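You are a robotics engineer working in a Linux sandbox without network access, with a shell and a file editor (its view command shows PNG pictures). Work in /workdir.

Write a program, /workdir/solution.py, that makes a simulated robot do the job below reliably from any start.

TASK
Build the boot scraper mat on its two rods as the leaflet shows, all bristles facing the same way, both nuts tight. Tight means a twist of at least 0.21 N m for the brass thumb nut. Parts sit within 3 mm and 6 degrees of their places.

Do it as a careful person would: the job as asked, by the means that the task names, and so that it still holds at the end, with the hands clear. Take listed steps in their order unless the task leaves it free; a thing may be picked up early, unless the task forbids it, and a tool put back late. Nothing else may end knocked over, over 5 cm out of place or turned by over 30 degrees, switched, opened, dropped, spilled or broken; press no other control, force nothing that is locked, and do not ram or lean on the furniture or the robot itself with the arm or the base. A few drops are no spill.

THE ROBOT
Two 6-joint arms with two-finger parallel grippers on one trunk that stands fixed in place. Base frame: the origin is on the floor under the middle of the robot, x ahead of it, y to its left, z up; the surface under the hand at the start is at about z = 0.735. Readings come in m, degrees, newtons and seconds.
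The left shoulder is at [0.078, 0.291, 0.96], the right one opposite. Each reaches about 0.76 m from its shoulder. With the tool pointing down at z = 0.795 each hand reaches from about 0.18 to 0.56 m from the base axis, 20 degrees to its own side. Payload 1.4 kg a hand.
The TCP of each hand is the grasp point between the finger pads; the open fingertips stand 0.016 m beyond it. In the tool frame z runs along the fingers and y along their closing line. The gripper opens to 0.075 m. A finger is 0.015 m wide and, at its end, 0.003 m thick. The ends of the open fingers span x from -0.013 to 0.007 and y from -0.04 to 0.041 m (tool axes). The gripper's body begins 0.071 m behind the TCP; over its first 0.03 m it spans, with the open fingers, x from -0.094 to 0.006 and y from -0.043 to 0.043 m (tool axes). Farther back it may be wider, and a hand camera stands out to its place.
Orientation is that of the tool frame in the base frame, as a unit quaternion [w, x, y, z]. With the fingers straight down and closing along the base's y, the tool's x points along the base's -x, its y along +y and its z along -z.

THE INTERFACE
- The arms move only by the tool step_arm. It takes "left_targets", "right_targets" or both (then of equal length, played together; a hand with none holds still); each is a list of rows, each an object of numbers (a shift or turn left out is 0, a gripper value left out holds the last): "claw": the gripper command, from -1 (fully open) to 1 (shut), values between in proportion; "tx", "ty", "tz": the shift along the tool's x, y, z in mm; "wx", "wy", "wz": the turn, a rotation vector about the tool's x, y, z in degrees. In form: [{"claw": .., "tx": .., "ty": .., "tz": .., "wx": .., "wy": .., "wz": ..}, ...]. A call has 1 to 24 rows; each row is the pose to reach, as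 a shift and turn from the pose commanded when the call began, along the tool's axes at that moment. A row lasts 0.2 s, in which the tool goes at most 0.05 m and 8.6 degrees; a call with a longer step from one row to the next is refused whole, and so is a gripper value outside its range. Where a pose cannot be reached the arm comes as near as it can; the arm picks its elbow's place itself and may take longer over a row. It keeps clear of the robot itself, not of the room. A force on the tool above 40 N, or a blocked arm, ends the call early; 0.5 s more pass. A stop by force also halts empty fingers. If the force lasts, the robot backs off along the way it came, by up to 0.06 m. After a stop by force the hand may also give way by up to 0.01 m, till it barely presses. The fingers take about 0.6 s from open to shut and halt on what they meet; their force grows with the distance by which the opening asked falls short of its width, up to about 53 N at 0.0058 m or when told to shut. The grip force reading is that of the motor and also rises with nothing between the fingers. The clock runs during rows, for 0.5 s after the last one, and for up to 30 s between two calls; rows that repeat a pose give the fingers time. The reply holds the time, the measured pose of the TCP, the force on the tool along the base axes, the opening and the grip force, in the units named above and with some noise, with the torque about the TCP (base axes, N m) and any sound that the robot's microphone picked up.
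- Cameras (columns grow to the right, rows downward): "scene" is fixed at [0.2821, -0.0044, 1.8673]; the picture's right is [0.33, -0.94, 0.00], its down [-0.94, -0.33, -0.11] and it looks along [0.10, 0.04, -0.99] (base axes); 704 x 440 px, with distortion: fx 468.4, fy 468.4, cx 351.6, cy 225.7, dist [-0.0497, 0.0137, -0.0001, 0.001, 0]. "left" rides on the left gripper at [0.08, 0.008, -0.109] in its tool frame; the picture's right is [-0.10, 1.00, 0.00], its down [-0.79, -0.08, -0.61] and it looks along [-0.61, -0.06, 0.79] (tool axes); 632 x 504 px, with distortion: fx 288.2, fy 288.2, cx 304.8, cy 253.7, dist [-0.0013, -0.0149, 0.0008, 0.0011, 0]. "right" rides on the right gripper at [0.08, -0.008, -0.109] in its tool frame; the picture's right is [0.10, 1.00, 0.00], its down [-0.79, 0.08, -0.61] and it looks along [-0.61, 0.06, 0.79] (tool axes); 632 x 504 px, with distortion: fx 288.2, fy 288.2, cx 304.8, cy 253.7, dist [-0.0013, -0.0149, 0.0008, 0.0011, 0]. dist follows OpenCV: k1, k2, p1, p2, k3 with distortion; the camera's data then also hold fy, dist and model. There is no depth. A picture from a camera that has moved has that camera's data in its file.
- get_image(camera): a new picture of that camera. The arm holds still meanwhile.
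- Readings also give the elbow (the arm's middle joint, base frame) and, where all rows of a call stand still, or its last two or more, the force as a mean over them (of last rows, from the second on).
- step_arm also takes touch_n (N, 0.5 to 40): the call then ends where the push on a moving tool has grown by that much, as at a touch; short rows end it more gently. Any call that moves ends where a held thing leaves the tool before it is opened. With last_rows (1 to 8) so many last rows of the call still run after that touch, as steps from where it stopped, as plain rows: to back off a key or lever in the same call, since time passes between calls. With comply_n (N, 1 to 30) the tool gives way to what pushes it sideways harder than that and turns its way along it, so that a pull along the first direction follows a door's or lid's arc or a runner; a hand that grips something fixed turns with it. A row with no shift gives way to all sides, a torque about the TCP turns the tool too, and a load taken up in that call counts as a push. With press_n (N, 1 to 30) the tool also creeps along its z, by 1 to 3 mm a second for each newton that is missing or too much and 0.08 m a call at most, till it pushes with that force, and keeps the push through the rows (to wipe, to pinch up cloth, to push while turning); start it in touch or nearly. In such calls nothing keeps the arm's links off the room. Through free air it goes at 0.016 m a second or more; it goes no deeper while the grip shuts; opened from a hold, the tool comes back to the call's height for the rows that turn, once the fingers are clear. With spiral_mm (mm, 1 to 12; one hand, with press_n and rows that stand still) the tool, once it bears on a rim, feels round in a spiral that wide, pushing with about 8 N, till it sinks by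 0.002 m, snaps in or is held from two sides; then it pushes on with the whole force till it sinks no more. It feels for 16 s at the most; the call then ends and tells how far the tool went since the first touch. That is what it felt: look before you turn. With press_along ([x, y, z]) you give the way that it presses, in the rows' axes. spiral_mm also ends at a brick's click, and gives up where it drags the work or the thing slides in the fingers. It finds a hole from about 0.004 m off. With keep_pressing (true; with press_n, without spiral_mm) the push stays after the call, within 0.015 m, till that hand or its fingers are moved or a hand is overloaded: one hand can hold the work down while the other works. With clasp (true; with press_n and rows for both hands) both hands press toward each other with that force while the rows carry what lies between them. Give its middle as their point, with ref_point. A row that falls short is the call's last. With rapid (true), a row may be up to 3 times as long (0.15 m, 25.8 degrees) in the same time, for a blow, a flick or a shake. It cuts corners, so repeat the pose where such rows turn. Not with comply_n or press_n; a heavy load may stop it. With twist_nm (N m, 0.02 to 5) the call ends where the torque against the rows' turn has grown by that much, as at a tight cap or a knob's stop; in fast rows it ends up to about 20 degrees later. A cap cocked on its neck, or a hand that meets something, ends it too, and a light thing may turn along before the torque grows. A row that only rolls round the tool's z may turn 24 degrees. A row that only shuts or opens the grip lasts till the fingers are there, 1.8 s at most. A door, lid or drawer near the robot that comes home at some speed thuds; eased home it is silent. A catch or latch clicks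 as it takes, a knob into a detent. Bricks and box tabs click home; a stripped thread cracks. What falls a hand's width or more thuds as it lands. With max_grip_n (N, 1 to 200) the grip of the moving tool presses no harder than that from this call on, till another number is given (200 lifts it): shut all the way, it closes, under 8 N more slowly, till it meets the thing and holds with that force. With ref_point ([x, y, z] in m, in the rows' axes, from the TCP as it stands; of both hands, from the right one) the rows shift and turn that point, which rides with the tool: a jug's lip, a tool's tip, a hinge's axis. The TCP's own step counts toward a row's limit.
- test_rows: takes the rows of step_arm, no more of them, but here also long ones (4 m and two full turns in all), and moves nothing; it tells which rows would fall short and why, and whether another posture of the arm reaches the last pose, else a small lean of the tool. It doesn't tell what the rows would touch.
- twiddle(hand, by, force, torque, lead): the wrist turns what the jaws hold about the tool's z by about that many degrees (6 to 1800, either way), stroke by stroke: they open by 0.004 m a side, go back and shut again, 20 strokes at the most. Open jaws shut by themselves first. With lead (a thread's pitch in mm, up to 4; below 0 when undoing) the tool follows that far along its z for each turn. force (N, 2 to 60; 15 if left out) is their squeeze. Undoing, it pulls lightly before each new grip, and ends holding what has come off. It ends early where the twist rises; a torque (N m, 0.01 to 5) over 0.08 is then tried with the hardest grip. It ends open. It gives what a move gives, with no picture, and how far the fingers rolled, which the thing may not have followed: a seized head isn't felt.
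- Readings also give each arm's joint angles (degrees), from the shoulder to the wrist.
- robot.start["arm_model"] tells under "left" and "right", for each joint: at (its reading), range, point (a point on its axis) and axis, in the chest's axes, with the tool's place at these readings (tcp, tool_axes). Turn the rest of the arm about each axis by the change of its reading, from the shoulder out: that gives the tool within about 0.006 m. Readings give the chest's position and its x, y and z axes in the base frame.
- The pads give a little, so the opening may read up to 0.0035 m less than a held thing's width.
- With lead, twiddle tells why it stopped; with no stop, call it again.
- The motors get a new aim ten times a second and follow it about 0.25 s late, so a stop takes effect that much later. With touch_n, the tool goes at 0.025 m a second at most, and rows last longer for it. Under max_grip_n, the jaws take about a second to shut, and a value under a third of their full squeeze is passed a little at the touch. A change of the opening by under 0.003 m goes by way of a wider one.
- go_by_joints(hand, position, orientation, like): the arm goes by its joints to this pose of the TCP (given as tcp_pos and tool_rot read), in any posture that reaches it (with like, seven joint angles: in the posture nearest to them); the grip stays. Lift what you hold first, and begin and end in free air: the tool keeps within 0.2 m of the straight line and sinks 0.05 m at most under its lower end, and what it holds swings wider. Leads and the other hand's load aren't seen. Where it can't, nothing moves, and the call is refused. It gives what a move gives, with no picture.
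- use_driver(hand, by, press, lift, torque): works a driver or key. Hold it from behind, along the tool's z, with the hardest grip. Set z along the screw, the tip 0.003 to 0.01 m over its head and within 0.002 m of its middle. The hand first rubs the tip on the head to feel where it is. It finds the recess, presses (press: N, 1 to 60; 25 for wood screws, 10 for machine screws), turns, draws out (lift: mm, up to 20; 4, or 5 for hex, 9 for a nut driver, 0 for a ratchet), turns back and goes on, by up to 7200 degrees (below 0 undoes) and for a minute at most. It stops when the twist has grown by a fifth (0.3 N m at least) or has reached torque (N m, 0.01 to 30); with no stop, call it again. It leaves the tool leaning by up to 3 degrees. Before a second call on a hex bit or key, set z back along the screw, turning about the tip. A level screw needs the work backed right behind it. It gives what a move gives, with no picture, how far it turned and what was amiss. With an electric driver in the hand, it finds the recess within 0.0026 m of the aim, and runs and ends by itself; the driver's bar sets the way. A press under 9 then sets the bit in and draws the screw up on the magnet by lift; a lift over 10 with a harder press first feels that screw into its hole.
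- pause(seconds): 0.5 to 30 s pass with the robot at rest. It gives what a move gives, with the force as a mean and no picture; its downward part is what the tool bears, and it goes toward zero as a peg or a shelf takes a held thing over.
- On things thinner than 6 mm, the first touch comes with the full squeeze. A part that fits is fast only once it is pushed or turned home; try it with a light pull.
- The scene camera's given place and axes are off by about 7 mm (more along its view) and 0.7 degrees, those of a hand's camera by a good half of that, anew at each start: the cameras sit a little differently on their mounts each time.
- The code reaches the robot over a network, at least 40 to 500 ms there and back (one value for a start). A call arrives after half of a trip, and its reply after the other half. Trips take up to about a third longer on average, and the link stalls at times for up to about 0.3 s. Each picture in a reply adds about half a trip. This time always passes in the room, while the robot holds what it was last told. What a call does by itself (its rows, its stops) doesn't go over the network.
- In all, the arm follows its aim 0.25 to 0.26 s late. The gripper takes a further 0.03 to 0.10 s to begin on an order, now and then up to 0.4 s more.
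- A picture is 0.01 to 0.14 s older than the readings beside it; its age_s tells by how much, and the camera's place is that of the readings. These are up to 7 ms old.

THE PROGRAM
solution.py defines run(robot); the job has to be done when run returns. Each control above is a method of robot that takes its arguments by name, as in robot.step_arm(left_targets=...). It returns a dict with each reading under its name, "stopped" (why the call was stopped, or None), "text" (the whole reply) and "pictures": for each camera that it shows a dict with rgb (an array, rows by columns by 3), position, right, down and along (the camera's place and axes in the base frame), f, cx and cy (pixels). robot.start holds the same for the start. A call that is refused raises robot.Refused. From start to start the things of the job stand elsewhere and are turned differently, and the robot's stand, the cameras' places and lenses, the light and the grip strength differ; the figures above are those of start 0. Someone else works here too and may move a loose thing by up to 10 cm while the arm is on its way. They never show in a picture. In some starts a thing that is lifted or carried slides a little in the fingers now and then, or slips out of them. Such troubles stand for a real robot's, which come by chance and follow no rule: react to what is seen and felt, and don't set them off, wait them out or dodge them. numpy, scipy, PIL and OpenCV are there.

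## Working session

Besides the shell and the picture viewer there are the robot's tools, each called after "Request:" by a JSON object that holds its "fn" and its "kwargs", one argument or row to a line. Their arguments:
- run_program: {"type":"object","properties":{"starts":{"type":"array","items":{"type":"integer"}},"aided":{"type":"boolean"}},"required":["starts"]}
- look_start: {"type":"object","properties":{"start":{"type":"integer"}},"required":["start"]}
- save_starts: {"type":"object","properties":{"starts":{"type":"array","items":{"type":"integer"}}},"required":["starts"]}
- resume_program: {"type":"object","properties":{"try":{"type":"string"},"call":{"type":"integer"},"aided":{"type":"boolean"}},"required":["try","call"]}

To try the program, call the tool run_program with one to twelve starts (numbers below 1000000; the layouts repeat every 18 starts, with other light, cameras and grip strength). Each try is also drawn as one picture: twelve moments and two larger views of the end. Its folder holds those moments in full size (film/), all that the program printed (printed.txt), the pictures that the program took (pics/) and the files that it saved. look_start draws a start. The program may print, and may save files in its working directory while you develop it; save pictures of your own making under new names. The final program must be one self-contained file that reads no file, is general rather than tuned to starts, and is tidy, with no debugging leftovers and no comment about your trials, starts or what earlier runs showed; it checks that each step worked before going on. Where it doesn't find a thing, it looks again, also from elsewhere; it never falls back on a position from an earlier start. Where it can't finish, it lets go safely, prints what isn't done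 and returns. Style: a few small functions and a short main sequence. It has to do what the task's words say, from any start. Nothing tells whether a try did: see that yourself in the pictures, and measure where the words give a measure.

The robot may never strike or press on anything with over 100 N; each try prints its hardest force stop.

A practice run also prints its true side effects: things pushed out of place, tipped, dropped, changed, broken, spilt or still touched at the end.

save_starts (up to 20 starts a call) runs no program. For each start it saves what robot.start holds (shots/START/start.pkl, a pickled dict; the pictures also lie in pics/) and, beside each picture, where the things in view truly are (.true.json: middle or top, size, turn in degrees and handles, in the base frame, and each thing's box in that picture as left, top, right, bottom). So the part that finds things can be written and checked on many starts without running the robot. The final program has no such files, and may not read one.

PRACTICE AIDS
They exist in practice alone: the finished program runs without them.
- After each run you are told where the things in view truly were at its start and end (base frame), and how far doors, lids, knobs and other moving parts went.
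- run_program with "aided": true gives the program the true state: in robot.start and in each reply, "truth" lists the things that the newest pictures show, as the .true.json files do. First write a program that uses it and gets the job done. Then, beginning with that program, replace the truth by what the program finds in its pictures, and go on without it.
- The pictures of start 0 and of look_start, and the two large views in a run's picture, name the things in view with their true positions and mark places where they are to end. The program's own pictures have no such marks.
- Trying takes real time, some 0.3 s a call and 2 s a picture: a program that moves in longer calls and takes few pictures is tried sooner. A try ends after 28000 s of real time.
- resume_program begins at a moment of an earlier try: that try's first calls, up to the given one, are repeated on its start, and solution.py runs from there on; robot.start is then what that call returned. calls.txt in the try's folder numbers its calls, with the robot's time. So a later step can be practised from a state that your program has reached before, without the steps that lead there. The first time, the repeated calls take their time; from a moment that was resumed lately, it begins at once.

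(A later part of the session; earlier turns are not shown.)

View /workdir/tmp/l011.png

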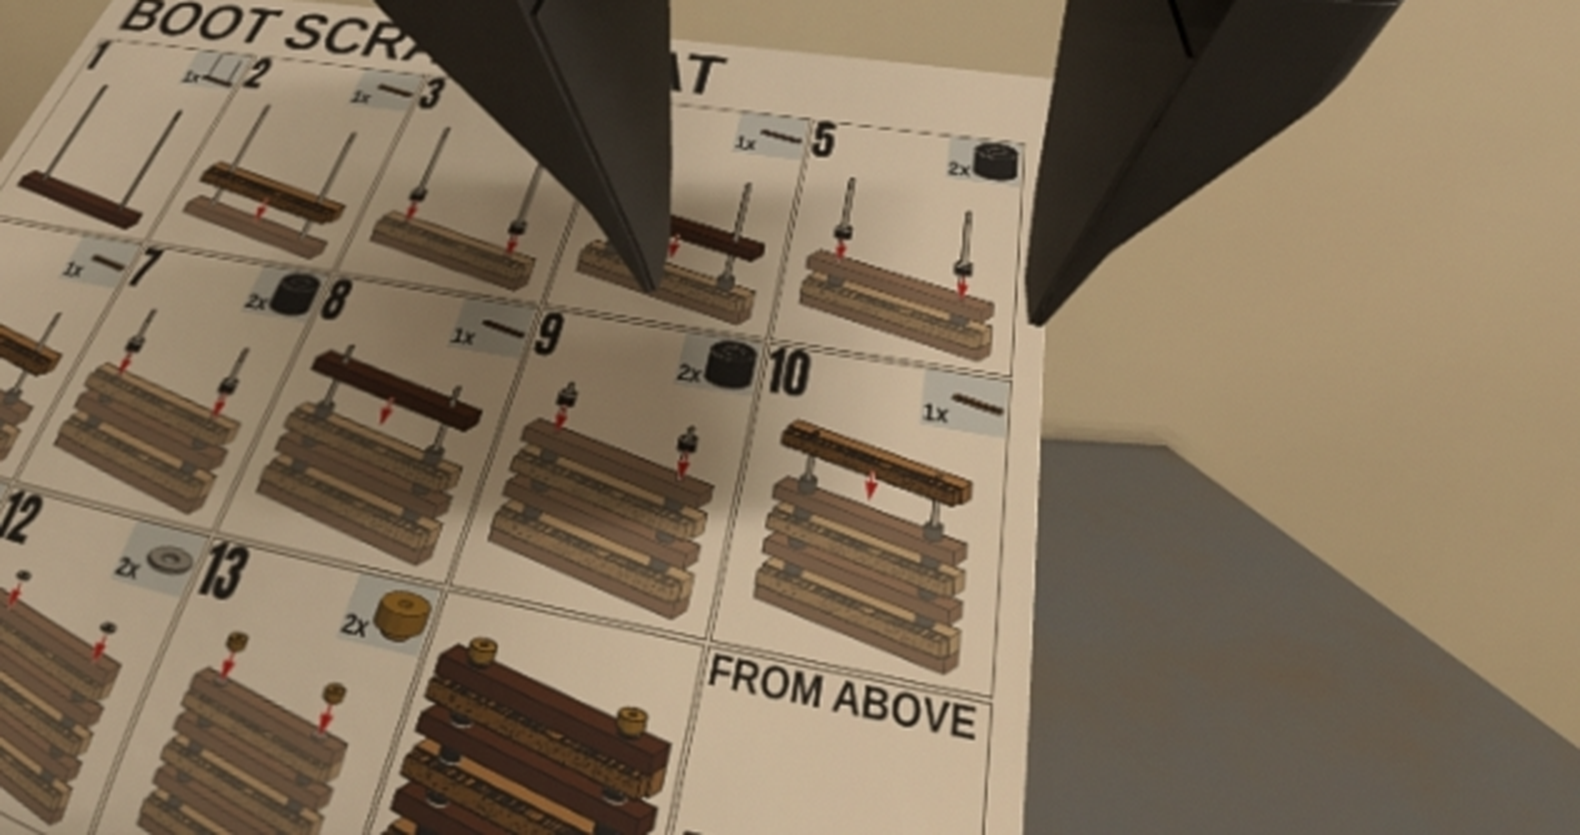

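View /workdir/tmp/l015.png

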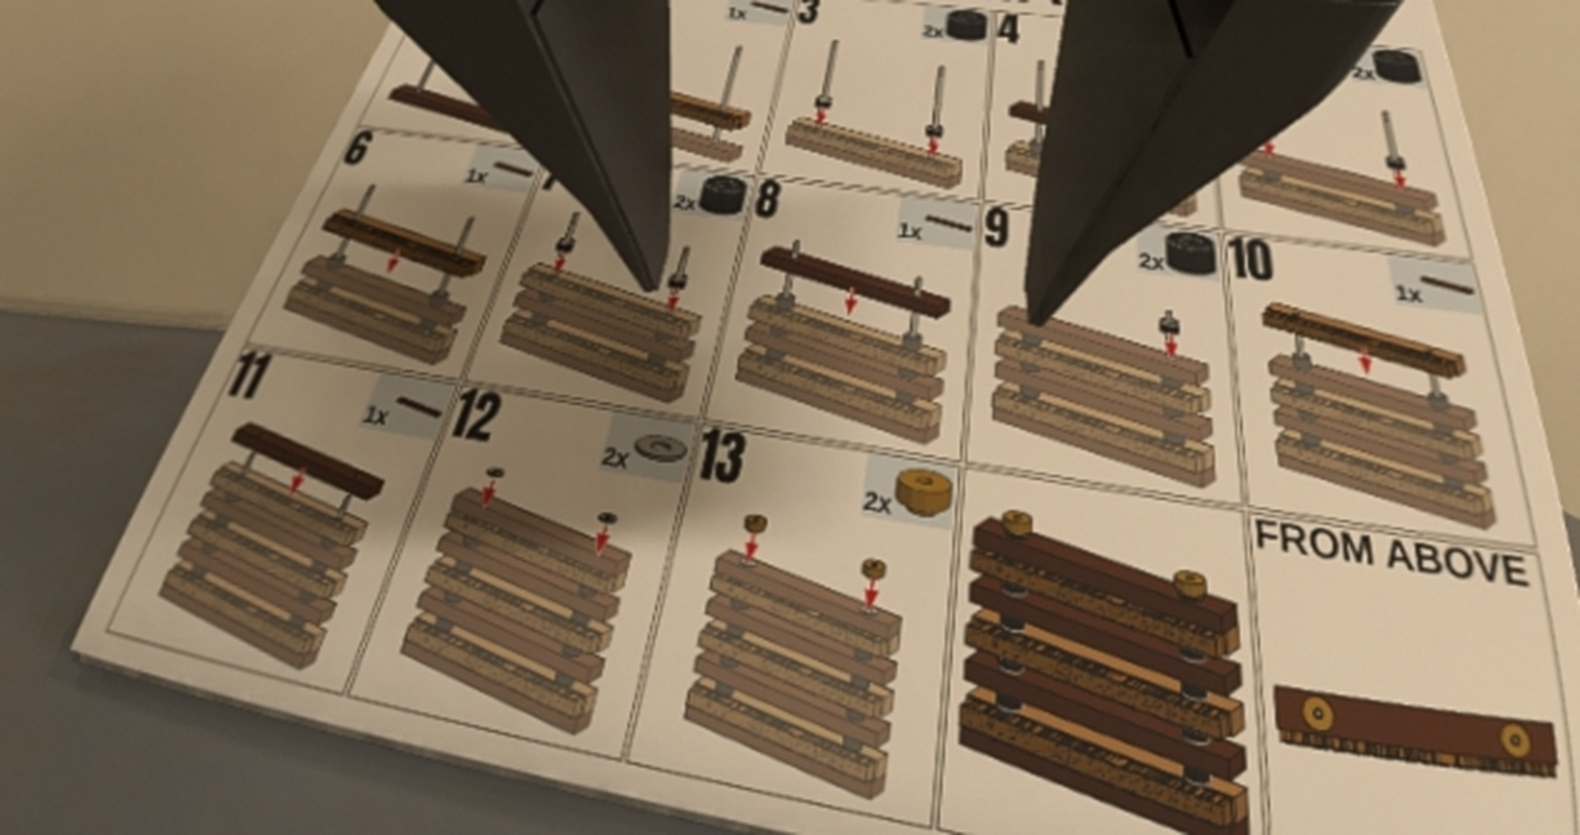

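```bash
cd /workdir; cat > tmp/lib0.py <<'EOF'
import numpy as np, pickle, cv2
from scipy.spatial.transform import Rotation as Rot
LO=np.array([-148,-88,2,-88,2,-118.]); HI=np.array([173,118,175,88,178,118.])
SIDE={'left':1,'right':-1}
def rot(v): return Rot.from_rotvec(v).as_matrix()
def rx(a): return rot([np.radians(a),0,0])
def ry(a): return rot([0,np.radians(a),0])
def rz(a): return rot([0,0,np.radians(a)])
def quat(R):
    x,y,z,w=Rot.from_matrix(R).as_quat(); return [float(w),float(x),float(y),float(z)]
def unquat(q): return Rot.from_quat([q[1],q[2],q[3],q[0]]).as_matrix()
DOWN=np.diag([-1.,1,-1])
def tool(yaw,tilt=0,side=0): return rz(yaw)@ry(-tilt)@rx(side)@DOWN
T0=np.array([[0,0,1],[0,1,0],[-1,0,0.]])
def fk(h,q,full=False):
    s=SIDE[h]
    R=rz(-s*q[0]); p=np.array([.06,.3*s,.96])+R@[.02,0,0]; P=[p]; Rs=[R]
    R=R@ry(q[1]); p=p+R@[0,0,.264]; P.append(p); Rs.append(R)
    R=R@ry(q[2]-90); p=p+R@[.245,0,.06]; P.append(p); Rs.append(R)
    R=R@ry(q[3]); p=p+R@[.074,0,0]; P.append(p); Rs.append(R)
    R=R@rz(S6[h]*(q[4]-90)); Rs.append(R)
    R=R@rx(S7[h]*q[5])@T0; p=p+R@[.044,0,.1664]; P.append(p); Rs.append(R)
    return (p,R,P,Rs) if full else (p,R)
S6={'left':1,'right':-1}; S7={'left':-1,'right':1}
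def ik(h,p,R):
    s=SIDE[h]
    W=p-R@[.044,0,.1664]-[.06,.3*s,.96]
    a=np.degrees(np.arctan2(W[1],W[0])); A=rz(a).T
    W=A@W; z=A@R[:,2]
    pitch=np.arctan2(-z[2],z[0])
    u=W[0]-.02-.074*np.cos(pitch); v=W[2]+.074*np.sin(pitch)
    L1,L2=.264,np.hypot(.245,.06); D=np.hypot(u,v)
    c=(D*D-L1*L1-L2*L2)/(2*L1*L2)
    if abs(c)>1: return None
    e=np.arccos(c)
    q1=np.degrees(np.arctan2(u,v)-np.arctan2(L2*np.sin(e),L1+L2*np.cos(e)))
    q2=np.degrees(e+np.arctan2(.06,.245))
    q3=(np.degrees(pitch)-q1-q2+90+180)%360-180
    y=np.degrees(np.arcsin(np.clip(z[1],-1,1)))
    M=(rz(a)@ry(np.degrees(pitch))@rz(y)).T@R@T0.T
    return np.array([-s*a,q1,q2,q3,90+S6[h]*y,S7[h]*np.degrees(np.arctan2(M[2,1],M[1,1]))])
def margin(h,p,R):
    q=ik(h,np.array(p,float),R)
    if q is None: return -99
    return min((q-LO).min(),(HI-q).min(),q[2]-13.8)
def q6(r,h): return np.delete(np.array(r[h+'_joint angles']),2)
def pose(r,h): return np.array(r[h+'_tcp_pos']),unquat(r[h+'_tool_rot'])
def Kof(p): return np.array([[p['f'],0,p['cx']],[0,p['fy'],p['cy']],[0,0,1]])
def camR(p): return np.array([p['right'],p['down'],p['along']]).T
def ray(p,u,v):
    x,y=cv2.undistortPoints(np.array([[[u,v]]],float),Kof(p),np.array(p['dist'],float))[0,0]
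    return camR(p)@[x,y,1]
def hit(p,u,v,z):
    d=ray(p,u,v); return np.array(p['position'])+d*(z-p['position'][2])/d[2]
EOF
cat > tmp/t1.py <<'EOF'
import sys; sys.path.insert(0,'tmp')
from lib0 import *
import kin
s=pickle.load(open('shots/0/start.pkl','rb'))
rng=np.random.default_rng(0)
for h in SIDE:
    for i in range(3):
        q=rng.uniform([-60,-20,30,-60,30,-100],[60,70,140,60,150,100])
        p,R=fk(h,q); p2,R2,_=kin.fk(s['arm_model'][h],np.insert(q,2,0))
        print(h,np.round((p-p2)*1e3,1),np.abs(R-R2).max().round(4),np.round(ik(h,p,R)-q,3))
for k in range(18):
    s=pickle.load(open(f'shots/{k}/start.pkl','rb'))
    for h in SIDE:
        p,R=fk(h,q6(s,h)); print(k,h,np.round((p-pose(s,h)[0])*1e3,1),end=' ')
        c=s['pictures'][h]; p,R=pose(s,h); print(np.round(R.T@(c['position']-p),4),np.round(R.T@c['along'],3))
EOF
python3 tmp/t1.py
```

```text
left [-0.1  0.1  0. ] 0.0001 [ 0. -0.  0. -0. -0. -0.]
left [ 0.1 -0.  -0. ] 0.0002 [-0. -0.  0. -0.  0.  0.]
left [-0.   0.1  0.1] 0.0001 [ 0. -0.  0. -0.  0. -0.]
right [-0.1 -0.   0.2] 0.0002 [ 0. -0.  0.  0.  0. -0.]
right [ 0.  -0.1 -0.1] 0.0002 [-0. -0. -0.  0.  0. -0.]
right [ 0.1 -0.1  0.2] 0.0001 [ 0. -0.  0. -0.  0.  0.]
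0 left [ 0.3 -0.1 -0.1] [ 0.0805  0.008  -0.1096] [-0.608 -0.06   0.792]
0 right [0.  0.1 0.1] [ 0.0804 -0.0074 -0.1084] [-0.609  0.058  0.791]
1 left [-0.2  0.  -0.4] [ 0.0799  0.0085 -0.1096] [-0.608 -0.059  0.792]
1 right [0.1 0.1 0. ] [ 0.0795 -0.0076 -0.1086] [-0.609  0.061  0.791]
2 left [ 0.5 -0.2 -0.1] [ 0.0804  0.0082 -0.1094] [-0.609 -0.059  0.791]
2 right [-0.2  0.1  0. ] [ 0.0803 -0.0075 -0.1083] [-0.61   0.058  0.79 ]
3 left [0.1 0.4 0. ] [ 0.08    0.0085 -0.1094] [-0.61 -0.06  0.79]
3 right [0.3 0.1 0.3] [ 0.0799 -0.0076 -0.1087] [-0.61  0.06  0.79]
4 left [-0.2 -0.3  0.2] [ 0.0801  0.0085 -0.1094] [-0.606 -0.06   0.793]
4 right [-0.5 -0.3 -0. ] [ 0.08   -0.0075 -0.1087] [-0.607  0.06   0.792]
5 left [ 0.  -0.1 -0.4] [ 0.0796  0.0074 -0.1094] [-0.608 -0.06   0.792]
5 right [ 0.   0.1 -0. ] [ 0.0801 -0.0078 -0.1088] [-0.609  0.059  0.791]
6 left [-0.1  0.5 -0.1] [ 0.0797  0.0075 -0.1095] [-0.608 -0.062  0.791]
6 right [-0.1  0.   0.2] [ 0.08   -0.0082 -0.1086] [-0.608  0.058  0.792]
7 left [-0.   0.1 -0.3] [ 0.0796  0.0078 -0.1094] [-0.609 -0.059  0.791]
7 right [ 0.2 -0.1 -0.1] [ 0.0802 -0.008  -0.1086] [-0.608  0.058  0.792]
8 left [-0.1 -0.3 -0.1] [ 0.0796  0.0076 -0.1092] [-0.609 -0.059  0.791]
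8 right [ 0.4  0.2 -0. ] [ 0.0797 -0.0077 -0.1089] [-0.61   0.059  0.79 ]
9 left [ 0.3 -0.2  0.3] [ 0.0798  0.0083 -0.1094] [-0.609 -0.06   0.791]
9 right [ 0. -0.  0.] [ 0.08   -0.0076 -0.1082] [-0.608  0.058  0.792]
10 left [ 0.1  0.  -0.1] [ 0.0797  0.0076 -0.1093] [-0.609 -0.061  0.791]
10 right [ 0.1  0.  -0.2] [ 0.0799 -0.008  -0.1086] [-0.61   0.058  0.79 ]
11 left [ 0.4 -0.4 -0.1] [ 0.0803  0.0079 -0.1094] [-0.61 -0.06  0.79]
11 right [-0.7 -0.4 -0.1] [ 0.0802 -0.0078 -0.1085] [-0.609  0.058  0.791]
12 left [ 0.1 -0.3 -0.2] [ 0.0794  0.0078 -0.1093] [-0.61  -0.059  0.79 ]
12 right [-0.2 -0.1 -0.1] [ 0.08   -0.008  -0.1085] [-0.609  0.06   0.791]
13 left [ 0.3 -0.2  0.3] [ 0.0805  0.0079 -0.1093] [-0.609 -0.059  0.791]
13 right [-0.5 -0.   0. ] [ 0.0804 -0.0077 -0.1087] [-0.61  0.06  0.79]
14 left [-0.2 -0.1 -0.2] [ 0.0805  0.008  -0.1095] [-0.609 -0.061  0.79 ]
14 right [0.2 0.  0.1] [ 0.0803 -0.0077 -0.1086] [-0.61  0.06  0.79]
15 left [ 0.2 -0.  -0.2] [ 0.0799  0.008  -0.1092] [-0.609 -0.06   0.791]
15 right [-0.3 -0.4 -0.3] [ 0.0804 -0.0079 -0.1083] [-0.61   0.062  0.79 ]
16 left [ 0.4  0.1 -0.2] [ 0.0798  0.0083 -0.1093] [-0.609 -0.06   0.791]
16 right [ 0.1 -0.  -0.3] [ 0.0798 -0.0074 -0.1084] [-0.61   0.059  0.79 ]
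17 left [-0.1 -0.2 -0.1] [ 0.0799  0.0074 -0.1089] [-0.609 -0.059  0.791]
17 right [-0.2  0.1 -0.4] [ 0.0804 -0.0076 -0.1084] [-0.609  0.06   0.791]
```

```bash
cd /workdir; cat > tmp/lib1.py <<'EOF'
LOG=[]
class Arm:
    def __init__(s,robot,h):
        s.r=robot; s.h=h; s.last=robot.start; s.p,s.R=pose(robot.start,h); s.claw=-1
    def step(s,poses,claw=None,**kw):
        if claw is not None: s.claw=claw
        for i in range(0,len(poses),24):
            rows=[]
            for p,R in poses[i:i+24]:
                t=s.R.T@(p-s.p)*1e3; w=np.degrees(Rot.from_matrix(s.R.T@R).as_rotvec())
                rows.append(dict(zip(('tx','ty','tz','wx','wy','wz','claw'),map(float,[*t,*w,s.claw]))))
            s.last=s.r.step_arm(**{s.h+'_targets':rows},**kw)
            s.p,s.R=np.array(p),R
            if s.last['stopped']:
                print('STOP',s.h,s.last['stopped']); s.p,s.R=pose(s.last,s.h); break
        return s.last
    def line(s,p,R=None,v=.04,w=7.,hold=0,**kw):
        p=np.array(p,float); R=s.R if R is None else R
        rv=Rot.from_matrix(s.R.T@R).as_rotvec()
        n=max(1,int(np.ceil(max(np.linalg.norm(p-s.p)/v,np.degrees(np.linalg.norm(rv))/w))))
        return s.step([(s.p+(p-s.p)*k/n,s.R@rot(rv*k/n)) for k in range(1,n+1)]+[(p,R)]*hold,**kw)
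    def joints(s,p,R,**kw):
        a,b=ik(s.h,s.p,s.R),ik(s.h,np.array(p,float),R)
        n=1
        while 1:
            P=[fk(s.h,a+(b-a)*k/n) for k in range(n+1)]
            if all(np.linalg.norm(u[0]-v[0])<.045 and Rot.from_matrix(u[1].T@v[1]).magnitude()<np.radians(8) for u,v in zip(P,P[1:])): break
            n+=1
        return s.step(P[1:],**kw)
    def snap(s,tag='',cam=None):
        r=s.r.get_image(camera=cam or s.h); s.last=r
        LOG.append(dict(r,tag=tag,h=s.h,cmd=(s.p,s.R))); return r
def save(name='log.pkl'): pickle.dump(LOG,open(name,'wb'))
EOF
cat > tmp/e1.py <<'EOF'
def run(robot):
    A={h:Arm(robot,h) for h in SIDE}
    rng=np.random.default_rng(1)
    park={h:(np.array([.25,.42*SIDE[h],1.03]),tool(0,15)) for h in SIDE}
    for h in SIDE: A[h].line(A[h].p+[0,0,.04],tool(0,10)); A[h].joints(*park[h])
    A['left'].snap('scene','scene')
    for h in SIDE:
        a=A[h]; n=0
        while n<24:
            hi=n<14
            p=rng.uniform([.25,-.2,1.04],[.5,.15,1.1]) if hi else rng.uniform([.24,-.15,.82],[.33,.1,.93])
            R=tool(rng.uniform(-60,60)-SIDE[h]*35,rng.uniform(-15,35) if hi else rng.uniform(-15,25),rng.uniform(-15,15))
            if not hi: R=tool(rng.uniform(-30,30)-SIDE[h]*15,rng.uniform(0,25),rng.uniform(-10,10))
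            if margin(h,p,R)<8: continue
            if n==14: a.joints([.28,0,1.03],tool(0,15))
            a.joints(p,R); a.snap('cal'); n+=1
            print(h,np.round((pose(a.last,h)[0]-a.p)*1e3,1),np.round(np.degrees(Rot.from_matrix(pose(a.last,h)[1]@a.R.T).as_rotvec()),1),a.last[h+'_contact_force'])
        a.joints([.28,0,1.03],tool(0,15)); a.joints(*park[h])
    save()
EOF
cat tmp/lib0.py tmp/lib1.py tmp/e1.py > solution.py
```

```text
(no output)
```

Request:
{"fn": "run_program", "kwargs": {
  "starts": [0,3],
  "aided": true
}}

```text
start 0: the program crashed; ended at 12 s after 7 calls; force stops 0; side effects: none; picture: runs/003_start0/film.png
truly, at the start (base frame, m): coir bristle bar middle [0.441, 0.174, 0.758], turned 0.0 degrees; black spacer middle [0.369, -0.096, 0.755], turned -55.0 degrees; black spacer middle [0.405, -0.018, 0.755], turned 128.0 degrees; dark wooden slat middle [0.442, -0.245, 0.756], turned 0.0 degrees; black spacer middle [0.319, -0.116, 0.755], turned 42.0 degrees; black spacer middle [0.278, -0.261, 0.755], turned -95.0 degrees; coir bristle bar middle [0.441, 0.251, 0.758], turned 0.0 degrees; black spacer middle [0.313, -0.051, 0.755], turned -15.0 degrees; black spacer middle [0.275, 0.071, 0.755], turned -69.0 degrees; dark wooden slat middle [0.442, -0.315, 0.756], turned 0.0 degrees; black spacer middle [0.536, 0.048, 0.755], turned 137.0 degrees; black spacer middle [0.281, 0.003, 0.755], turned 103.0 degrees; coir bristle bar middle [0.441, 0.328, 0.758], turned 0.0 degrees; dark wooden slat middle [0.447, -0.429, 0.756], turned 178.0 degrees; wide washer middle [0.321, 0.107, 0.76], turned 90.0 degrees; wide washer middle [0.386, 0.107, 0.76], turned 90.0 degrees
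truly, at the end (base frame, m): coir bristle bar middle [0.441, 0.174, 0.758], turned 0.0 degrees; black spacer middle [0.369, -0.096, 0.755], turned -55.0 degrees; black spacer middle [0.405, -0.018, 0.755], turned 128.0 degrees; dark wooden slat middle [0.442, -0.245, 0.756], turned 0.0 degrees; black spacer middle [0.319, -0.116, 0.755], turned 42.0 degrees; black spacer middle [0.278, -0.261, 0.755], turned -95.0 degrees; coir bristle bar middle [0.441, 0.251, 0.758], turned 0.0 degrees; black spacer middle [0.313, -0.051, 0.755], turned -15.0 degrees; black spacer middle [0.275, 0.071, 0.755], turned -69.0 degrees; dark wooden slat middle [0.442, -0.315, 0.756], turned 0.0 degrees; black spacer middle [0.536, 0.048, 0.755], turned 137.0 degrees; black spacer middle [0.281, 0.003, 0.755], turned 103.0 degrees; coir bristle bar middle [0.441, 0.328, 0.758], turned 0.0 degrees; dark wooden slat middle [0.447, -0.429, 0.756], turned 178.0 degrees; wide washer middle [0.321, 0.107, 0.76], turned 90.0 degrees; wide washer middle [0.386, 0.107, 0.76], turned 90.0 degrees
Traceback (most recent call last):
  File "solution.py", line 104, in run
    print(h,np.round((pose(a.last,h)[0]-a.p)*1e3,1),np.round(np.degrees(Rot.from_matrix(pose(a.last,h)[1]@a.R.T).as_rotvec()),1),a.last[h+'_contact_force'])
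                      ~~~~^^^^^^^^^^
  File "solution.py", line 47, in pose
    def pose(r,h): return np.array(r[h+'_tcp_pos']),unquat(r[h+'_tool_rot'])
                                   ~^^^^^^^^^^^^^^
KeyError: 'left_tcp_pos'

start 3: the program crashed; ended at 9 s after 7 calls; force stops 0; side effects: none; picture: runs/003_start3/film.png
truly, at the start (base frame, m): coir bristle bar middle [0.541, 0.174, 0.758], turned 0.0 degrees; black spacer middle [0.446, -0.065, 0.755], turned -91.0 degrees; black spacer middle [0.373, -0.223, 0.755], turned 81.0 degrees; dark wooden slat middle [0.541, -0.245, 0.756], turned 0.0 degrees; black spacer middle [0.636, -0.153, 0.755], turned -32.0 degrees; black spacer middle [0.477, -0.129, 0.755], turned -167.0 degrees; coir bristle bar middle [0.504, 0.268, 0.758], turned -178.0 degrees; black spacer middle [0.387, -0.075, 0.755], turned 30.0 degrees; black spacer middle [0.379, 0.105, 0.755], turned 101.0 degrees; dark wooden slat middle [0.541, -0.315, 0.756], turned 0.0 degrees; black spacer middle [0.641, 0.119, 0.755], turned -147.0 degrees; black spacer middle [0.632, -0.103, 0.755], turned -95.0 degrees; coir bristle bar middle [0.519, 0.38, 0.755], turned -162.0 degrees; dark wooden slat middle [0.542, -0.474, 0.753], turned 59.0 degrees; wide washer middle [0.421, 0.107, 0.76], turned 90.0 degrees; wide washer middle [0.486, 0.107, 0.76], turned 90.0 degrees
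truly, at the end (base frame, m): coir bristle bar middle [0.541, 0.174, 0.758], turned 0.0 degrees; black spacer middle [0.446, -0.065, 0.755], turned -91.0 degrees; black spacer middle [0.373, -0.223, 0.755], turned 81.0 degrees; dark wooden slat middle [0.541, -0.245, 0.756], turned 0.0 degrees; black spacer middle [0.636, -0.153, 0.755], turned -32.0 degrees; black spacer middle [0.477, -0.129, 0.755], turned -167.0 degrees; coir bristle bar middle [0.504, 0.268, 0.758], turned -178.0 degrees; black spacer middle [0.387, -0.075, 0.755], turned 30.0 degrees; black spacer middle [0.379, 0.105, 0.755], turned 101.0 degrees; dark wooden slat middle [0.541, -0.315, 0.756], turned 0.0 degrees; black spacer middle [0.641, 0.119, 0.755], turned -147.0 degrees; black spacer middle [0.632, -0.103, 0.755], turned -95.0 degrees; coir bristle bar middle [0.519, 0.38, 0.755], turned -162.0 degrees; dark wooden slat middle [0.542, -0.474, 0.753], turned 59.0 degrees; wide washer middle [0.421, 0.107, 0.76], turned 90.0 degrees; wide washer middle [0.486, 0.107, 0.76], turned 90.0 degrees
Traceback (most recent call last):
  File "solution.py", line 104, in run
    print(h,np.round((pose(a.last,h)[0]-a.p)*1e3,1),np.round(np.degrees(Rot.from_matrix(pose(a.last,h)[1]@a.R.T).as_rotvec()),1),a.last[h+'_contact_force'])
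                      ~~~~^^^^^^^^^^
  File "solution.py", line 47, in pose
    def pose(r,h): return np.array(r[h+'_tcp_pos']),unquat(r[h+'_tool_rot'])
                                   ~^^^^^^^^^^^^^^
KeyError: 'left_tcp_pos'
```

```bash
cd /workdir; sed -i "s/r=s.r.get_image(camera=cam or s.h); s.last=r/r=s.r.get_image(camera=cam or s.h)/; s/LOG.append(dict(r,tag=tag,/LOG.append(dict(r,read=s.last,tag=tag,/" tmp/lib1.py; cat tmp/lib0.py tmp/lib1.py tmp/e1.py > solution.py
```

```text
(no output)
```

Request:
{"fn": "run_program", "kwargs": {
  "starts": [0,3],
  "aided": true
}}

```text
start 0: the program ran to its end; ended at 145 s after 107 calls; force stops 0; side effects: none; picture: runs/004_start0/film.png
truly, at the start (base frame, m): coir bristle bar middle [0.441, 0.174, 0.758], turned 0.0 degrees; black spacer middle [0.369, -0.096, 0.755], turned -55.0 degrees; black spacer middle [0.405, -0.018, 0.755], turned 128.0 degrees; dark wooden slat middle [0.442, -0.245, 0.756], turned 0.0 degrees; black spacer middle [0.319, -0.116, 0.755], turned 42.0 degrees; black spacer middle [0.278, -0.261, 0.755], turned -95.0 degrees; coir bristle bar middle [0.441, 0.251, 0.758], turned 0.0 degrees; black spacer middle [0.313, -0.051, 0.755], turned -15.0 degrees; black spacer middle [0.275, 0.071, 0.755], turned -69.0 degrees; dark wooden slat middle [0.442, -0.315, 0.756], turned 0.0 degrees; black spacer middle [0.536, 0.048, 0.755], turned 137.0 degrees; black spacer middle [0.281, 0.003, 0.755], turned 103.0 degrees; coir bristle bar middle [0.441, 0.328, 0.758], turned 0.0 degrees; dark wooden slat middle [0.447, -0.429, 0.756], turned 178.0 degrees; wide washer middle [0.321, 0.107, 0.76], turned 90.0 degrees; wide washer middle [0.386, 0.107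, 0.76], turned 90.0 degrees
truly, at the end (base frame, m): coir bristle bar middle [0.441, 0.174, 0.758], turned 0.0 degrees; black spacer middle [0.369, -0.096, 0.755], turned -55.0 degrees; black spacer middle [0.405, -0.018, 0.755], turned 128.0 degrees; dark wooden slat middle [0.442, -0.245, 0.756], turned 0.0 degrees; black spacer middle [0.319, -0.116, 0.755], turned 42.0 degrees; black spacer middle [0.278, -0.261, 0.755], turned -95.0 degrees; coir bristle bar middle [0.441, 0.251, 0.758], turned 0.0 degrees; black spacer middle [0.313, -0.051, 0.755], turned -15.0 degrees; black spacer middle [0.275, 0.071, 0.755], turned -69.0 degrees; dark wooden slat middle [0.442, -0.315, 0.756], turned 0.0 degrees; black spacer middle [0.536, 0.048, 0.755], turned 137.0 degrees; black spacer middle [0.281, 0.003, 0.755], turned 103.0 degrees; coir bristle bar middle [0.441, 0.328, 0.758], turned 0.0 degrees; dark wooden slat middle [0.447, -0.429, 0.756], turned 178.0 degrees; wide washer middle [0.321, 0.107, 0.76], turned 90.0 degrees; wide washer middle [0.386, 0.107, 0.76], turned 90.0 degrees
3.8] [-0.6 -0.3  0.4] [-1.9, 0.8, -1.1]
left [-0.7  0.5 -1.3] [ 0.8 -0.1 -0.3] [2.1, -1.3, 1.5]
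left [ 0.5 -1.7 -0.3] [ 0.1  0.3 -0.3] [1.0, -0.2, 0.9]
left [-3.6  0.2  1.7] [-0.2 -0.4  0.3] [-0.7, 1.9, -0.5]
left [-0.8 -0.7 -1.1] [0.4 0.2 0.6] [0.2, -0.9, 1.1]
left [-0.7  0.7  0.4] [-0.5 -0.3 -0. ] [-0.8, 1.0, -1.8]
left [-0.3  2.2  1. ] [ 0.2 -0.   0.5] [0.4, 0.1, 0.3]
left [ 1.1 -2.4 -1.3] [-0.  -0.2 -0. ] [1.5, -1.5, 0.7]
left [-2.9  2.7 -1.7] [ 0.4  0.2 -0.1] [-1.1, -0.9, -0.3]
left [ 1.   0.5 -1.3] [0.3 0.6 0.6] [-0.3, -0.6, 0.1]
left [ 1.9 -1.   0.8] [-0.  -0.1 -0.3] [-0.1, 0.0, 0.8]
left [3.7 1.1 5.3] [-0.3 -0.6  0.7] [-0.9, 0.6, 1.2]
left [-0.5 -1.  -3.5] [0.2 0.8 0.1] [0.9, -1.9, 0.2]
left [0.4 0.7 3.5] [-0.7  0.2 -0.3] [-0.9, 1.7, 0.0]
left [ 1.7 -0.7 -2.8] [0.4 0.2 0.2] [0.9, -0.1, 0.6]
left [-1.4  1.3 -4. ] [0.7 0.7 0.3] [0.1, -0.2, -0.8]
left [ 0.6 -0.3  2. ] [-0.4 -0.1 -0.2] [0.1, 2.1, -0.4]
left [-1.6 -2.8 -2.4] [ 0.6  0.2 -0.5] [0.6, -1.2, 0.3]
left [2.2 0.1 2.6] [-0.3 -0.3  0.6] [-1.5, 1.5, -0.6]
left [ 1.4 -0.4 -2.1] [0.6 0.3 0.3] [0.9, -0.7, 0.1]
left [ 1.4 -0.5  3.1] [-0.  -0.4 -0.3] [-1.1, 1.7, 0.3]
right [-0.6 -2.5  2. ] [-0.1 -0.4 -0.3] [0.5, 1.0, 0.9]
right [ 1.5  0.8 -2.7] [-0.2 -0.1  0.3] [1.3, 2.0, 0.2]
right [-2.1 -1.8  3.8] [0.3 0.1 0.5] [-0.6, -0.7, -0.3]
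right [ 0.1  0.1 -1.9] [-0.4  0.  -0.3] [0.8, 1.5, 1.9]
right [ 0.5  1.5 -6. ] [-0.5  0.5 -0.3] [-1.2, -0.8, -1.2]
right [-0.4 -1.1  3.4] [ 0.4 -0.   0.3] [-1.9, -1.4, -0.6]
right [-0.4  2.3 -3.6] [-0.2  0.4 -0.2] [0.5, 0.3, 0.0]
right [0.2 1.  0.7] [ 0.1 -0.5 -0.5] [0.4, 0.4, -0.3]
right [-1.   0.3 -0. ] [-0.2  0.5 -0.3] [0.5, 0.5, 1.3]
right [-1.3 -0.9  2.5] [ 0.1 -0.3  0.3] [-2.6, -1.8, -1.8]
right [ 2.1 -0.2 -1.3] [-0.4  0.1  0.1] [1.6, 1.3, 0.6]
right [ 0.6 -2.4  1.2] [ 0.3 -0.6 -0.7] [-0.7, -2.0, -0.5]
right [-2.2 -1.5  2.8] [0.2 0.  0.8] [0.0, 0.3, 0.0]
right [ 0.2  0.1 -0.2] [-0.2  0.  -0.2] [0.4, 0.5, 0.6]
right [ 2.2  0.6 -3.1] [-0.2  0.3  0.2] [0.8, 0.9, -0.4]
right [ 0.7 -0.7  2.3] [ 0.5 -0.5 -0.3] [-0.6, -0.8, 0.0]
right [-1.1 -1.2 -3.6] [-0.6  0.6  0.3] [1.4, 0.1, 0.5]
right [ 0.7 -2.1  2.6] [ 0.2 -0.4 -0.2] [-1.7, -1.9, -0.9]
right [-0.2 -0.8 -4.4] [-0.4  0.6  0.2] [1.0, 1.9, 0.2]
right [-1.8  2.2  1. ] [ 0.   0.3 -0.1] [0.2, 1.4, -0.2]
right [-0.1 -1.3  4. ] [-0.2 -0.1  0.4] [-0.2, -1.1, 0.2]
right [-2.3 -1.   3.3] [ 0.1 -0.6 -0.4] [-0.8, -0.9, -0.8]
right [ 0.5  0.7 -1.7] [-0.2  0.4 -0.7] [1.4, 0.6, 0.5]
right [1.9 1.1 0.4] [-0.5  0.3 -0.4] [1.1, 1.2, -0.3]

start 3: the program ran to its end; ended at 126 s after 107 calls; force stops 0; side effects: none; picture: runs/004_start3/film.png
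truly, at the start (base frame, m): coir bristle bar middle [0.541, 0.174, 0.758], turned 0.0 degrees; black spacer middle [0.446, -0.065, 0.755], turned -91.0 degrees; black spacer middle [0.373, -0.223, 0.755], turned 81.0 degrees; dark wooden slat middle [0.541, -0.245, 0.756], turned 0.0 degrees; black spacer middle [0.636, -0.153, 0.755], turned -32.0 degrees; black spacer middle [0.477, -0.129, 0.755], turned -167.0 degrees; coir bristle bar middle [0.504, 0.268, 0.758], turned -178.0 degrees; black spacer middle [0.387, -0.075, 0.755], turned 30.0 degrees; black spacer middle [0.379, 0.105, 0.755], turned 101.0 degrees; dark wooden slat middle [0.541, -0.315, 0.756], turned 0.0 degrees; black spacer middle [0.641, 0.119, 0.755], turned -147.0 degrees; black spacer middle [0.632, -0.103, 0.755], turned -95.0 degrees; coir bristle bar middle [0.519, 0.38, 0.755], turned -162.0 degrees; dark wooden slat middle [0.542, -0.474, 0.753], turned 59.0 degrees; wide washer middle [0.421, 0.107, 0.76], turned 90.0 degrees; wide washer middle [0.486, 0.107, 0.76], turned 90.0 degrees
truly, at the end (base frame, m): coir bristle bar middle [0.541, 0.174, 0.758], turned 0.0 degrees; black spacer middle [0.446, -0.065, 0.755], turned -91.0 degrees; black spacer middle [0.373, -0.223, 0.755], turned 81.0 degrees; dark wooden slat middle [0.541, -0.245, 0.756], turned 0.0 degrees; black spacer middle [0.636, -0.153, 0.755], turned -32.0 degrees; black spacer middle [0.477, -0.129, 0.755], turned -167.0 degrees; coir bristle bar middle [0.504, 0.268, 0.758], turned -178.0 degrees; black spacer middle [0.387, -0.075, 0.755], turned 30.0 degrees; black spacer middle [0.379, 0.105, 0.755], turned 101.0 degrees; dark wooden slat middle [0.541, -0.315, 0.756], turned 0.0 degrees; black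 spacer middle [0.641, 0.119, 0.755], turned -147.0 degrees; black spacer middle [0.632, -0.103, 0.755], turned -95.0 degrees; coir bristle bar middle [0.519, 0.38, 0.755], turned -162.0 degrees; dark wooden slat middle [0.542, -0.474, 0.753], turned 59.0 degrees; wide washer middle [0.421, 0.107, 0.76], turned 90.0 degrees; wide washer middle [0.486, 0.107, 0.76], turned 90.0 degrees
.2  0.2] [0.5, -1.1, 1.0]
left [ 1.7 -2.8 -0.6] [ 0.2 -0.3 -0.4] [1.0, -0.6, 0.6]
left [0.4 0.5 1.5] [ 0.1  0.3 -0.1] [0.8, -0.2, 0.9]
left [-2.7 -0.6  1.9] [-0.1 -0.3 -0. ] [-2.3, 0.5, -1.2]
left [ 0.1 -2.   1.1] [0.1 0.2 0.1] [1.4, -0.7, 0.6]
left [-0.4  1.2  0.1] [-0.3 -0.3 -0.2] [-0.1, 0.2, -0.7]
left [-1.1  4.8 -0.7] [0.4 0.1 0.8] [-2.0, 1.0, -0.8]
left [ 1.6 -0.9  0.7] [-0.3  0.1 -0.2] [0.7, -0.7, 1.5]
left [-3.4  0.9  1.5] [ 0.2 -0.7 -0. ] [-0.6, 0.8, -0.6]
left [ 1.4  2.  -0.9] [0.  0.3 0.6] [0.6, -0.9, -0.1]
left [ 2.6 -0.6  1.6] [-0.4 -0.3 -0.4] [0.8, 0.5, 0.4]
left [ 1.8 -0.7  6.8] [-0.6 -0.4  0.5] [-0.2, -0.7, 0.0]
left [-1.2 -2.1 -2.2] [ 0.1  0.4 -0.1] [0.9, -1.3, 0.1]
left [-0.7 -0.9  3.4] [-0.3  0.  -0.1] [-0.2, 0.8, 1.0]
left [ 0.8 -2.1 -1.6] [ 0.2 -0.2  0.1] [-0.2, -1.1, 0.6]
left [-1.  -0.1 -3. ] [0.6 0.4 0. ] [0.4, 0.1, 0.6]
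left [-1.   0.7 -0.1] [-0.5  0.2 -0.3] [-1.5, 3.0, -0.9]
left [-1.5 -1.4 -2.5] [ 0.3  0.3 -0.5] [-0.4, -2.4, 0.3]
left [2.9 0.2 3.7] [-0.3 -0.7  0.5] [-1.0, 1.7, 0.0]
left [ 0.9 -0.7 -1.3] [0.5 0.1 0.2] [0.8, -1.1, -0.7]
left [-0.3  2.5  3.7] [-0.4 -0.3  0.2] [-0.5, 1.7, 0.0]
right [-4.  -3.5  0.2] [-0.2 -0.  -0.3] [-2.4, -1.7, -2.1]
right [ 1.3  1.6 -3.4] [-0.   0.3  0.3] [0.8, 0.6, 0.4]
right [-3.   1.   4.8] [ 0.3 -0.   0.6] [-0.4, 0.1, -0.1]
right [-0.3  1.8 -2.4] [-0.3 -0.1 -0.2] [1.0, 2.1, 1.7]
right [ 1.3  1.8 -2.7] [-0.5 -0.1  0. ] [-1.2, 0.0, -0.3]
right [-1.1 -2.1  0.2] [0.  0.3 0.3] [-0.5, -1.7, -2.1]
right [ 0.9  0.3 -2.5] [-0.6  0.2 -0.3] [1.9, 1.8, 0.4]
right [ 1.8 -2.1  1.3] [-0.  -0.3 -0.2] [0.6, 1.4, 1.0]
right [ 0.7 -0.6  1.3] [-0.4  0.1 -0.1] [0.6, 0.4, 0.4]
right [-2.3 -1.6  0.4] [ 0.3 -0.1  0.2] [0.1, 0.0, 0.3]
right [ 3.1  0.1 -2.9] [-0.6  0.1 -0.2] [1.6, 0.3, 0.5]
right [ 1.1 -2.  -0.2] [-0.1 -0.5 -0.5] [-1.1, -0.5, -1.4]
right [-3.8  0.1 -0. ] [0.1 0.3 0.4] [0.0, 0.1, 0.1]
right [1.7 1.5 0. ] [-0.2 -0.3  0. ] [0.3, -0.3, -0.1]
right [-0.1  0.  -0.8] [-0.3  0.4  0.1] [-0.1, 1.2, 0.1]
right [-2.3 -1.1  1.2] [-0.1 -0.3 -0.1] [-1.1, -0.7, 0.0]
right [ 0.1  0.2 -1.8] [-0.2  0.5  0.3] [0.5, 1.0, -0.5]
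right [ 0.8 -2.7  3.4] [ 0.1 -0.6 -0.5] [-1.4, -2.2, -0.5]
right [ 0.4 -0.6 -4.3] [-0.3  0.8  0.1] [0.7, 0.7, -0.9]
right [-1.9  2.7 -0.7] [ 0.2  0.5 -0.1] [-0.2, 0.7, -0.1]
right [-2.3 -3.   1.2] [ 0.2 -0.1  0.1] [-1.3, -2.0, 0.4]
right [-1.9 -0.2  2.7] [-0.2 -0.5  0.2] [-1.4, -1.3, 0.0]
right [ 0.9  0.8 -0.9] [-0.2  0.7 -0.4] [2.1, 0.7, -0.2]
right [ 0.1 -0.1 -0.6] [-0.4 -0.1 -0. ] [-0.7, -0.6, 0.5]
```

```bash
cd /workdir; ls runs/004_start0 | head; cat > tmp/mont.py <<'EOF'
import cv2, numpy as np, pickle
def mont(ims,cols,path,scale=1,labels=None):
    ims=[cv2.resize(np.ascontiguousarray(i),None,fx=scale,fy=scale,interpolation=cv2.INTER_AREA if scale<1 else cv2.INTER_CUBIC) for i in ims]
    h=max(i.shape[0] for i in ims); w=max(i.shape[1] for i in ims); rows=-(-len(ims)//cols)
    M=np.zeros((rows*h,cols*w,3),np.uint8)
    for k,i in enumerate(ims):
        if i.ndim==2: i=np.dstack([i]*3)
        i=i.copy()
        cv2.putText(i,str(labels[k] if labels is not None else k),(3,14),0,.5,(0,255,0),1)
        M[k//cols*h:k//cols*h+i.shape[0],k%cols*w:k%cols*w+i.shape[1]]=i
    cv2.imwrite(path,M[:,:,::-1])
def pic(e): return next(iter(e['pictures'].values()))
EOF
python3 -c "
import sys; sys.path.insert(0,'tmp')
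from mont import *
L=pickle.load(open('runs/004_start0/log.pkl','rb'))
print([k for k in L[1]], L[1]['text'][:300]); print(L[1]['truth'] if not isinstance(L[1]['truth'],list) else L[1]['truth'][:2])
idx=[1,3,5,8,15,17,19,21,23,39,41,43]
mont([pic(L[i])['rgb'] for i in idx],3,'tmp/a.png',0.8,idx)
"
```

```text
calls.txt
film
film.png
log.pkl
pics
printed.txt
solution.py
['stopped', 'text', 'taken', 'truth', 'pictures', 'read', 'tag', 'h', 'cmd'] taken
[{'name': 'coir bristle bar', 'centre': [0.441, 0.174, 0.758], 'size': [0.27, 0.046, 0.022], 'yaw': 0.0, 'tilt': 0, 'foot_top_z': [0.747, 0.769]}, {'name': 'black spacer', 'centre': [0.369, -0.096, 0.755], 'size': [0.024, 0.023, 0.016], 'yaw': -55.0, 'tilt': 0, 'foot_top_z': [0.747, 0.763]}]
```

View /workdir/tmp/a.png

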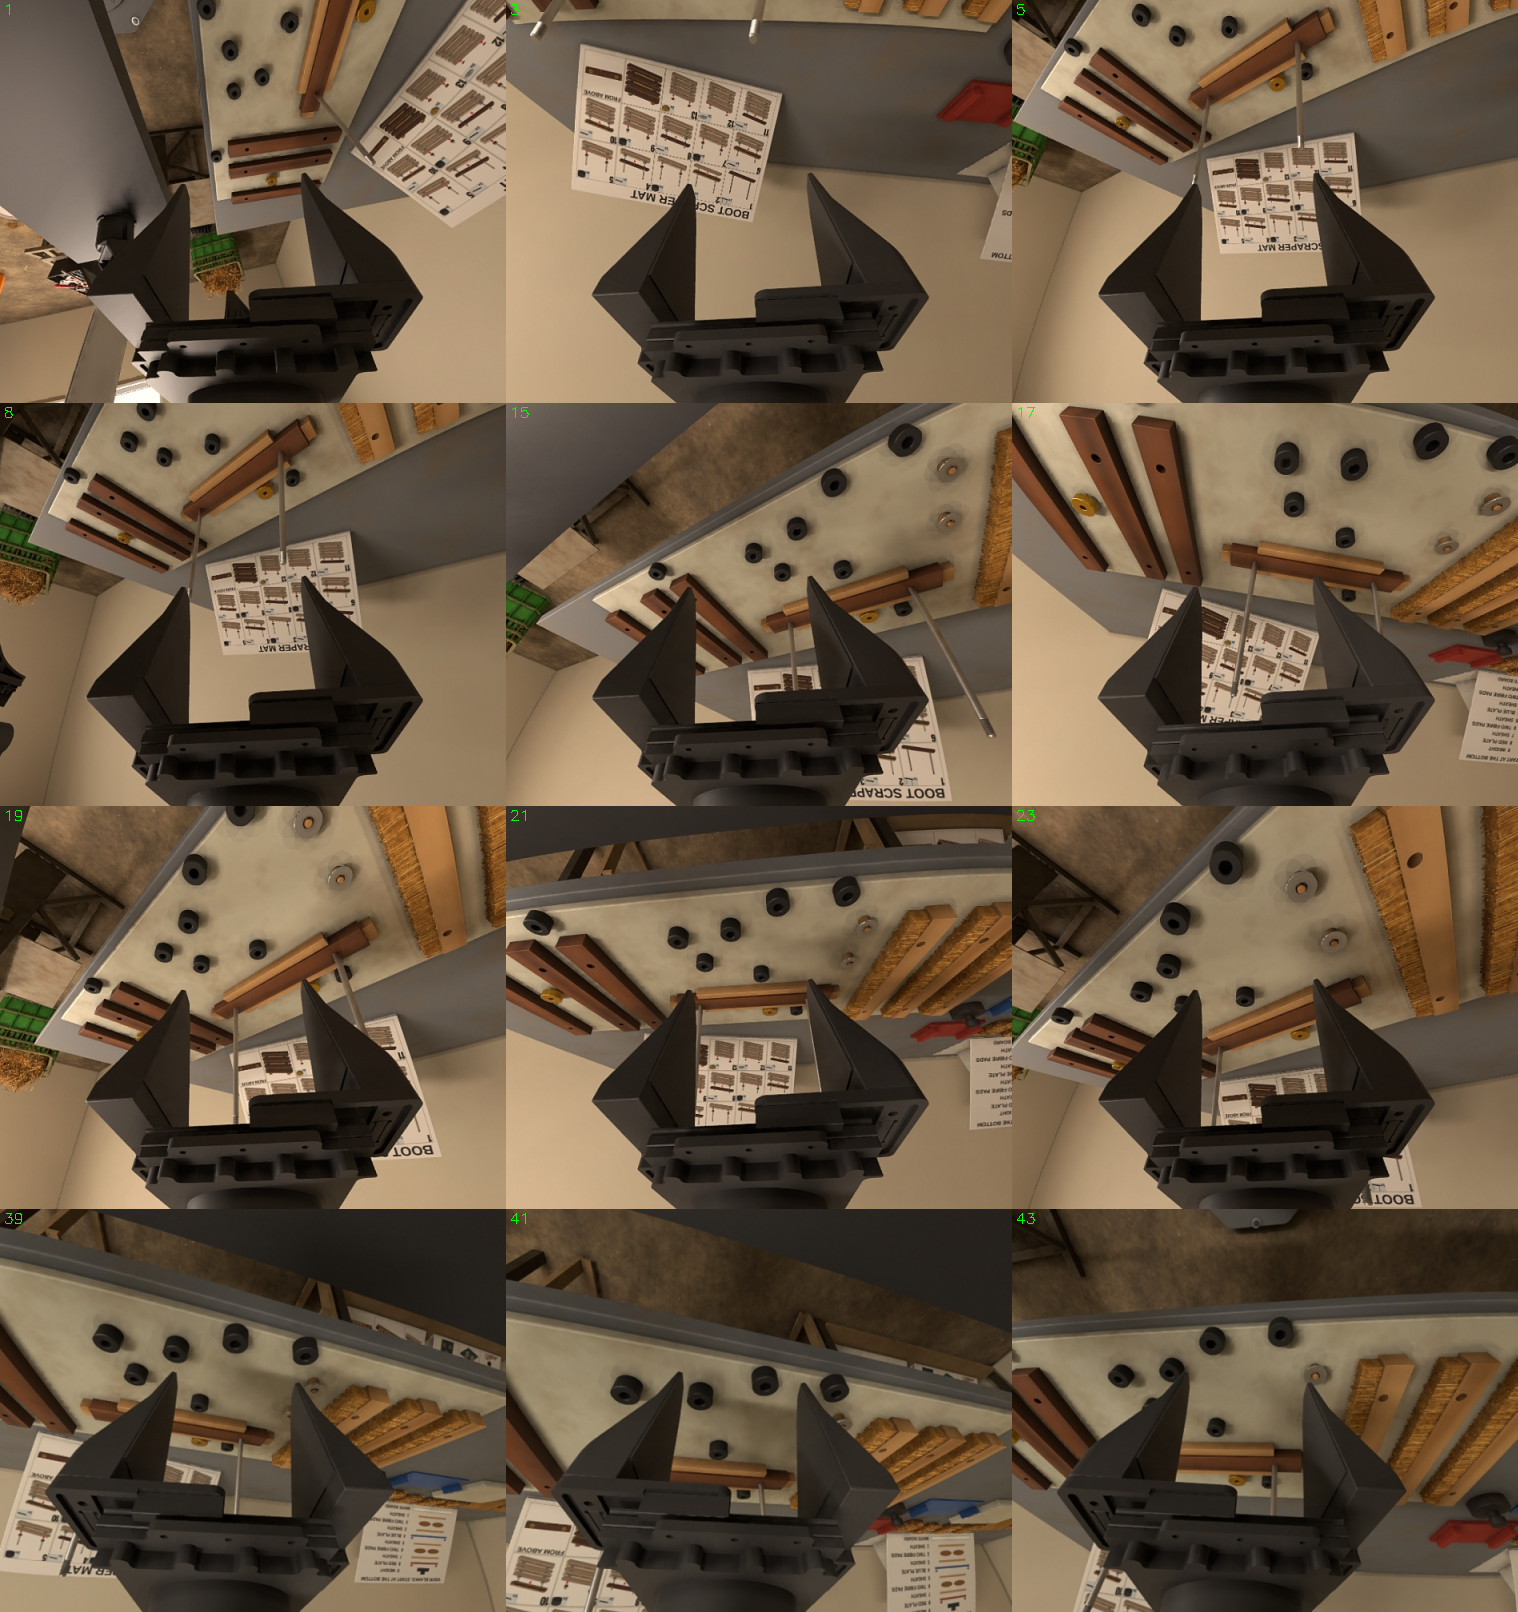

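```bash
cd /workdir; python3 -c "
import sys; sys.path.insert(0,'tmp')
from mont import *
L=pickle.load(open('runs/004_start0/log.pkl','rb'))
def c(i,u,v,r=45):
    im=np.pad(pic(L[i])['rgb'],((r,r),(r,r),(0,0))); return im[v:v+2*r,u:u+2*r][::-1,::-1]
mont([c(15,600,400),c(3,308,35),c(3,45,35),c(23,362,100),c(17,92,125),c(23,268,70),c(23,500,70),c(15,515,225),c(17,605,125),c(17,185,80),c(5,360,165),c(17,280,345)],4,'tmp/a.png',4)
"
```

```text
(no output)
```

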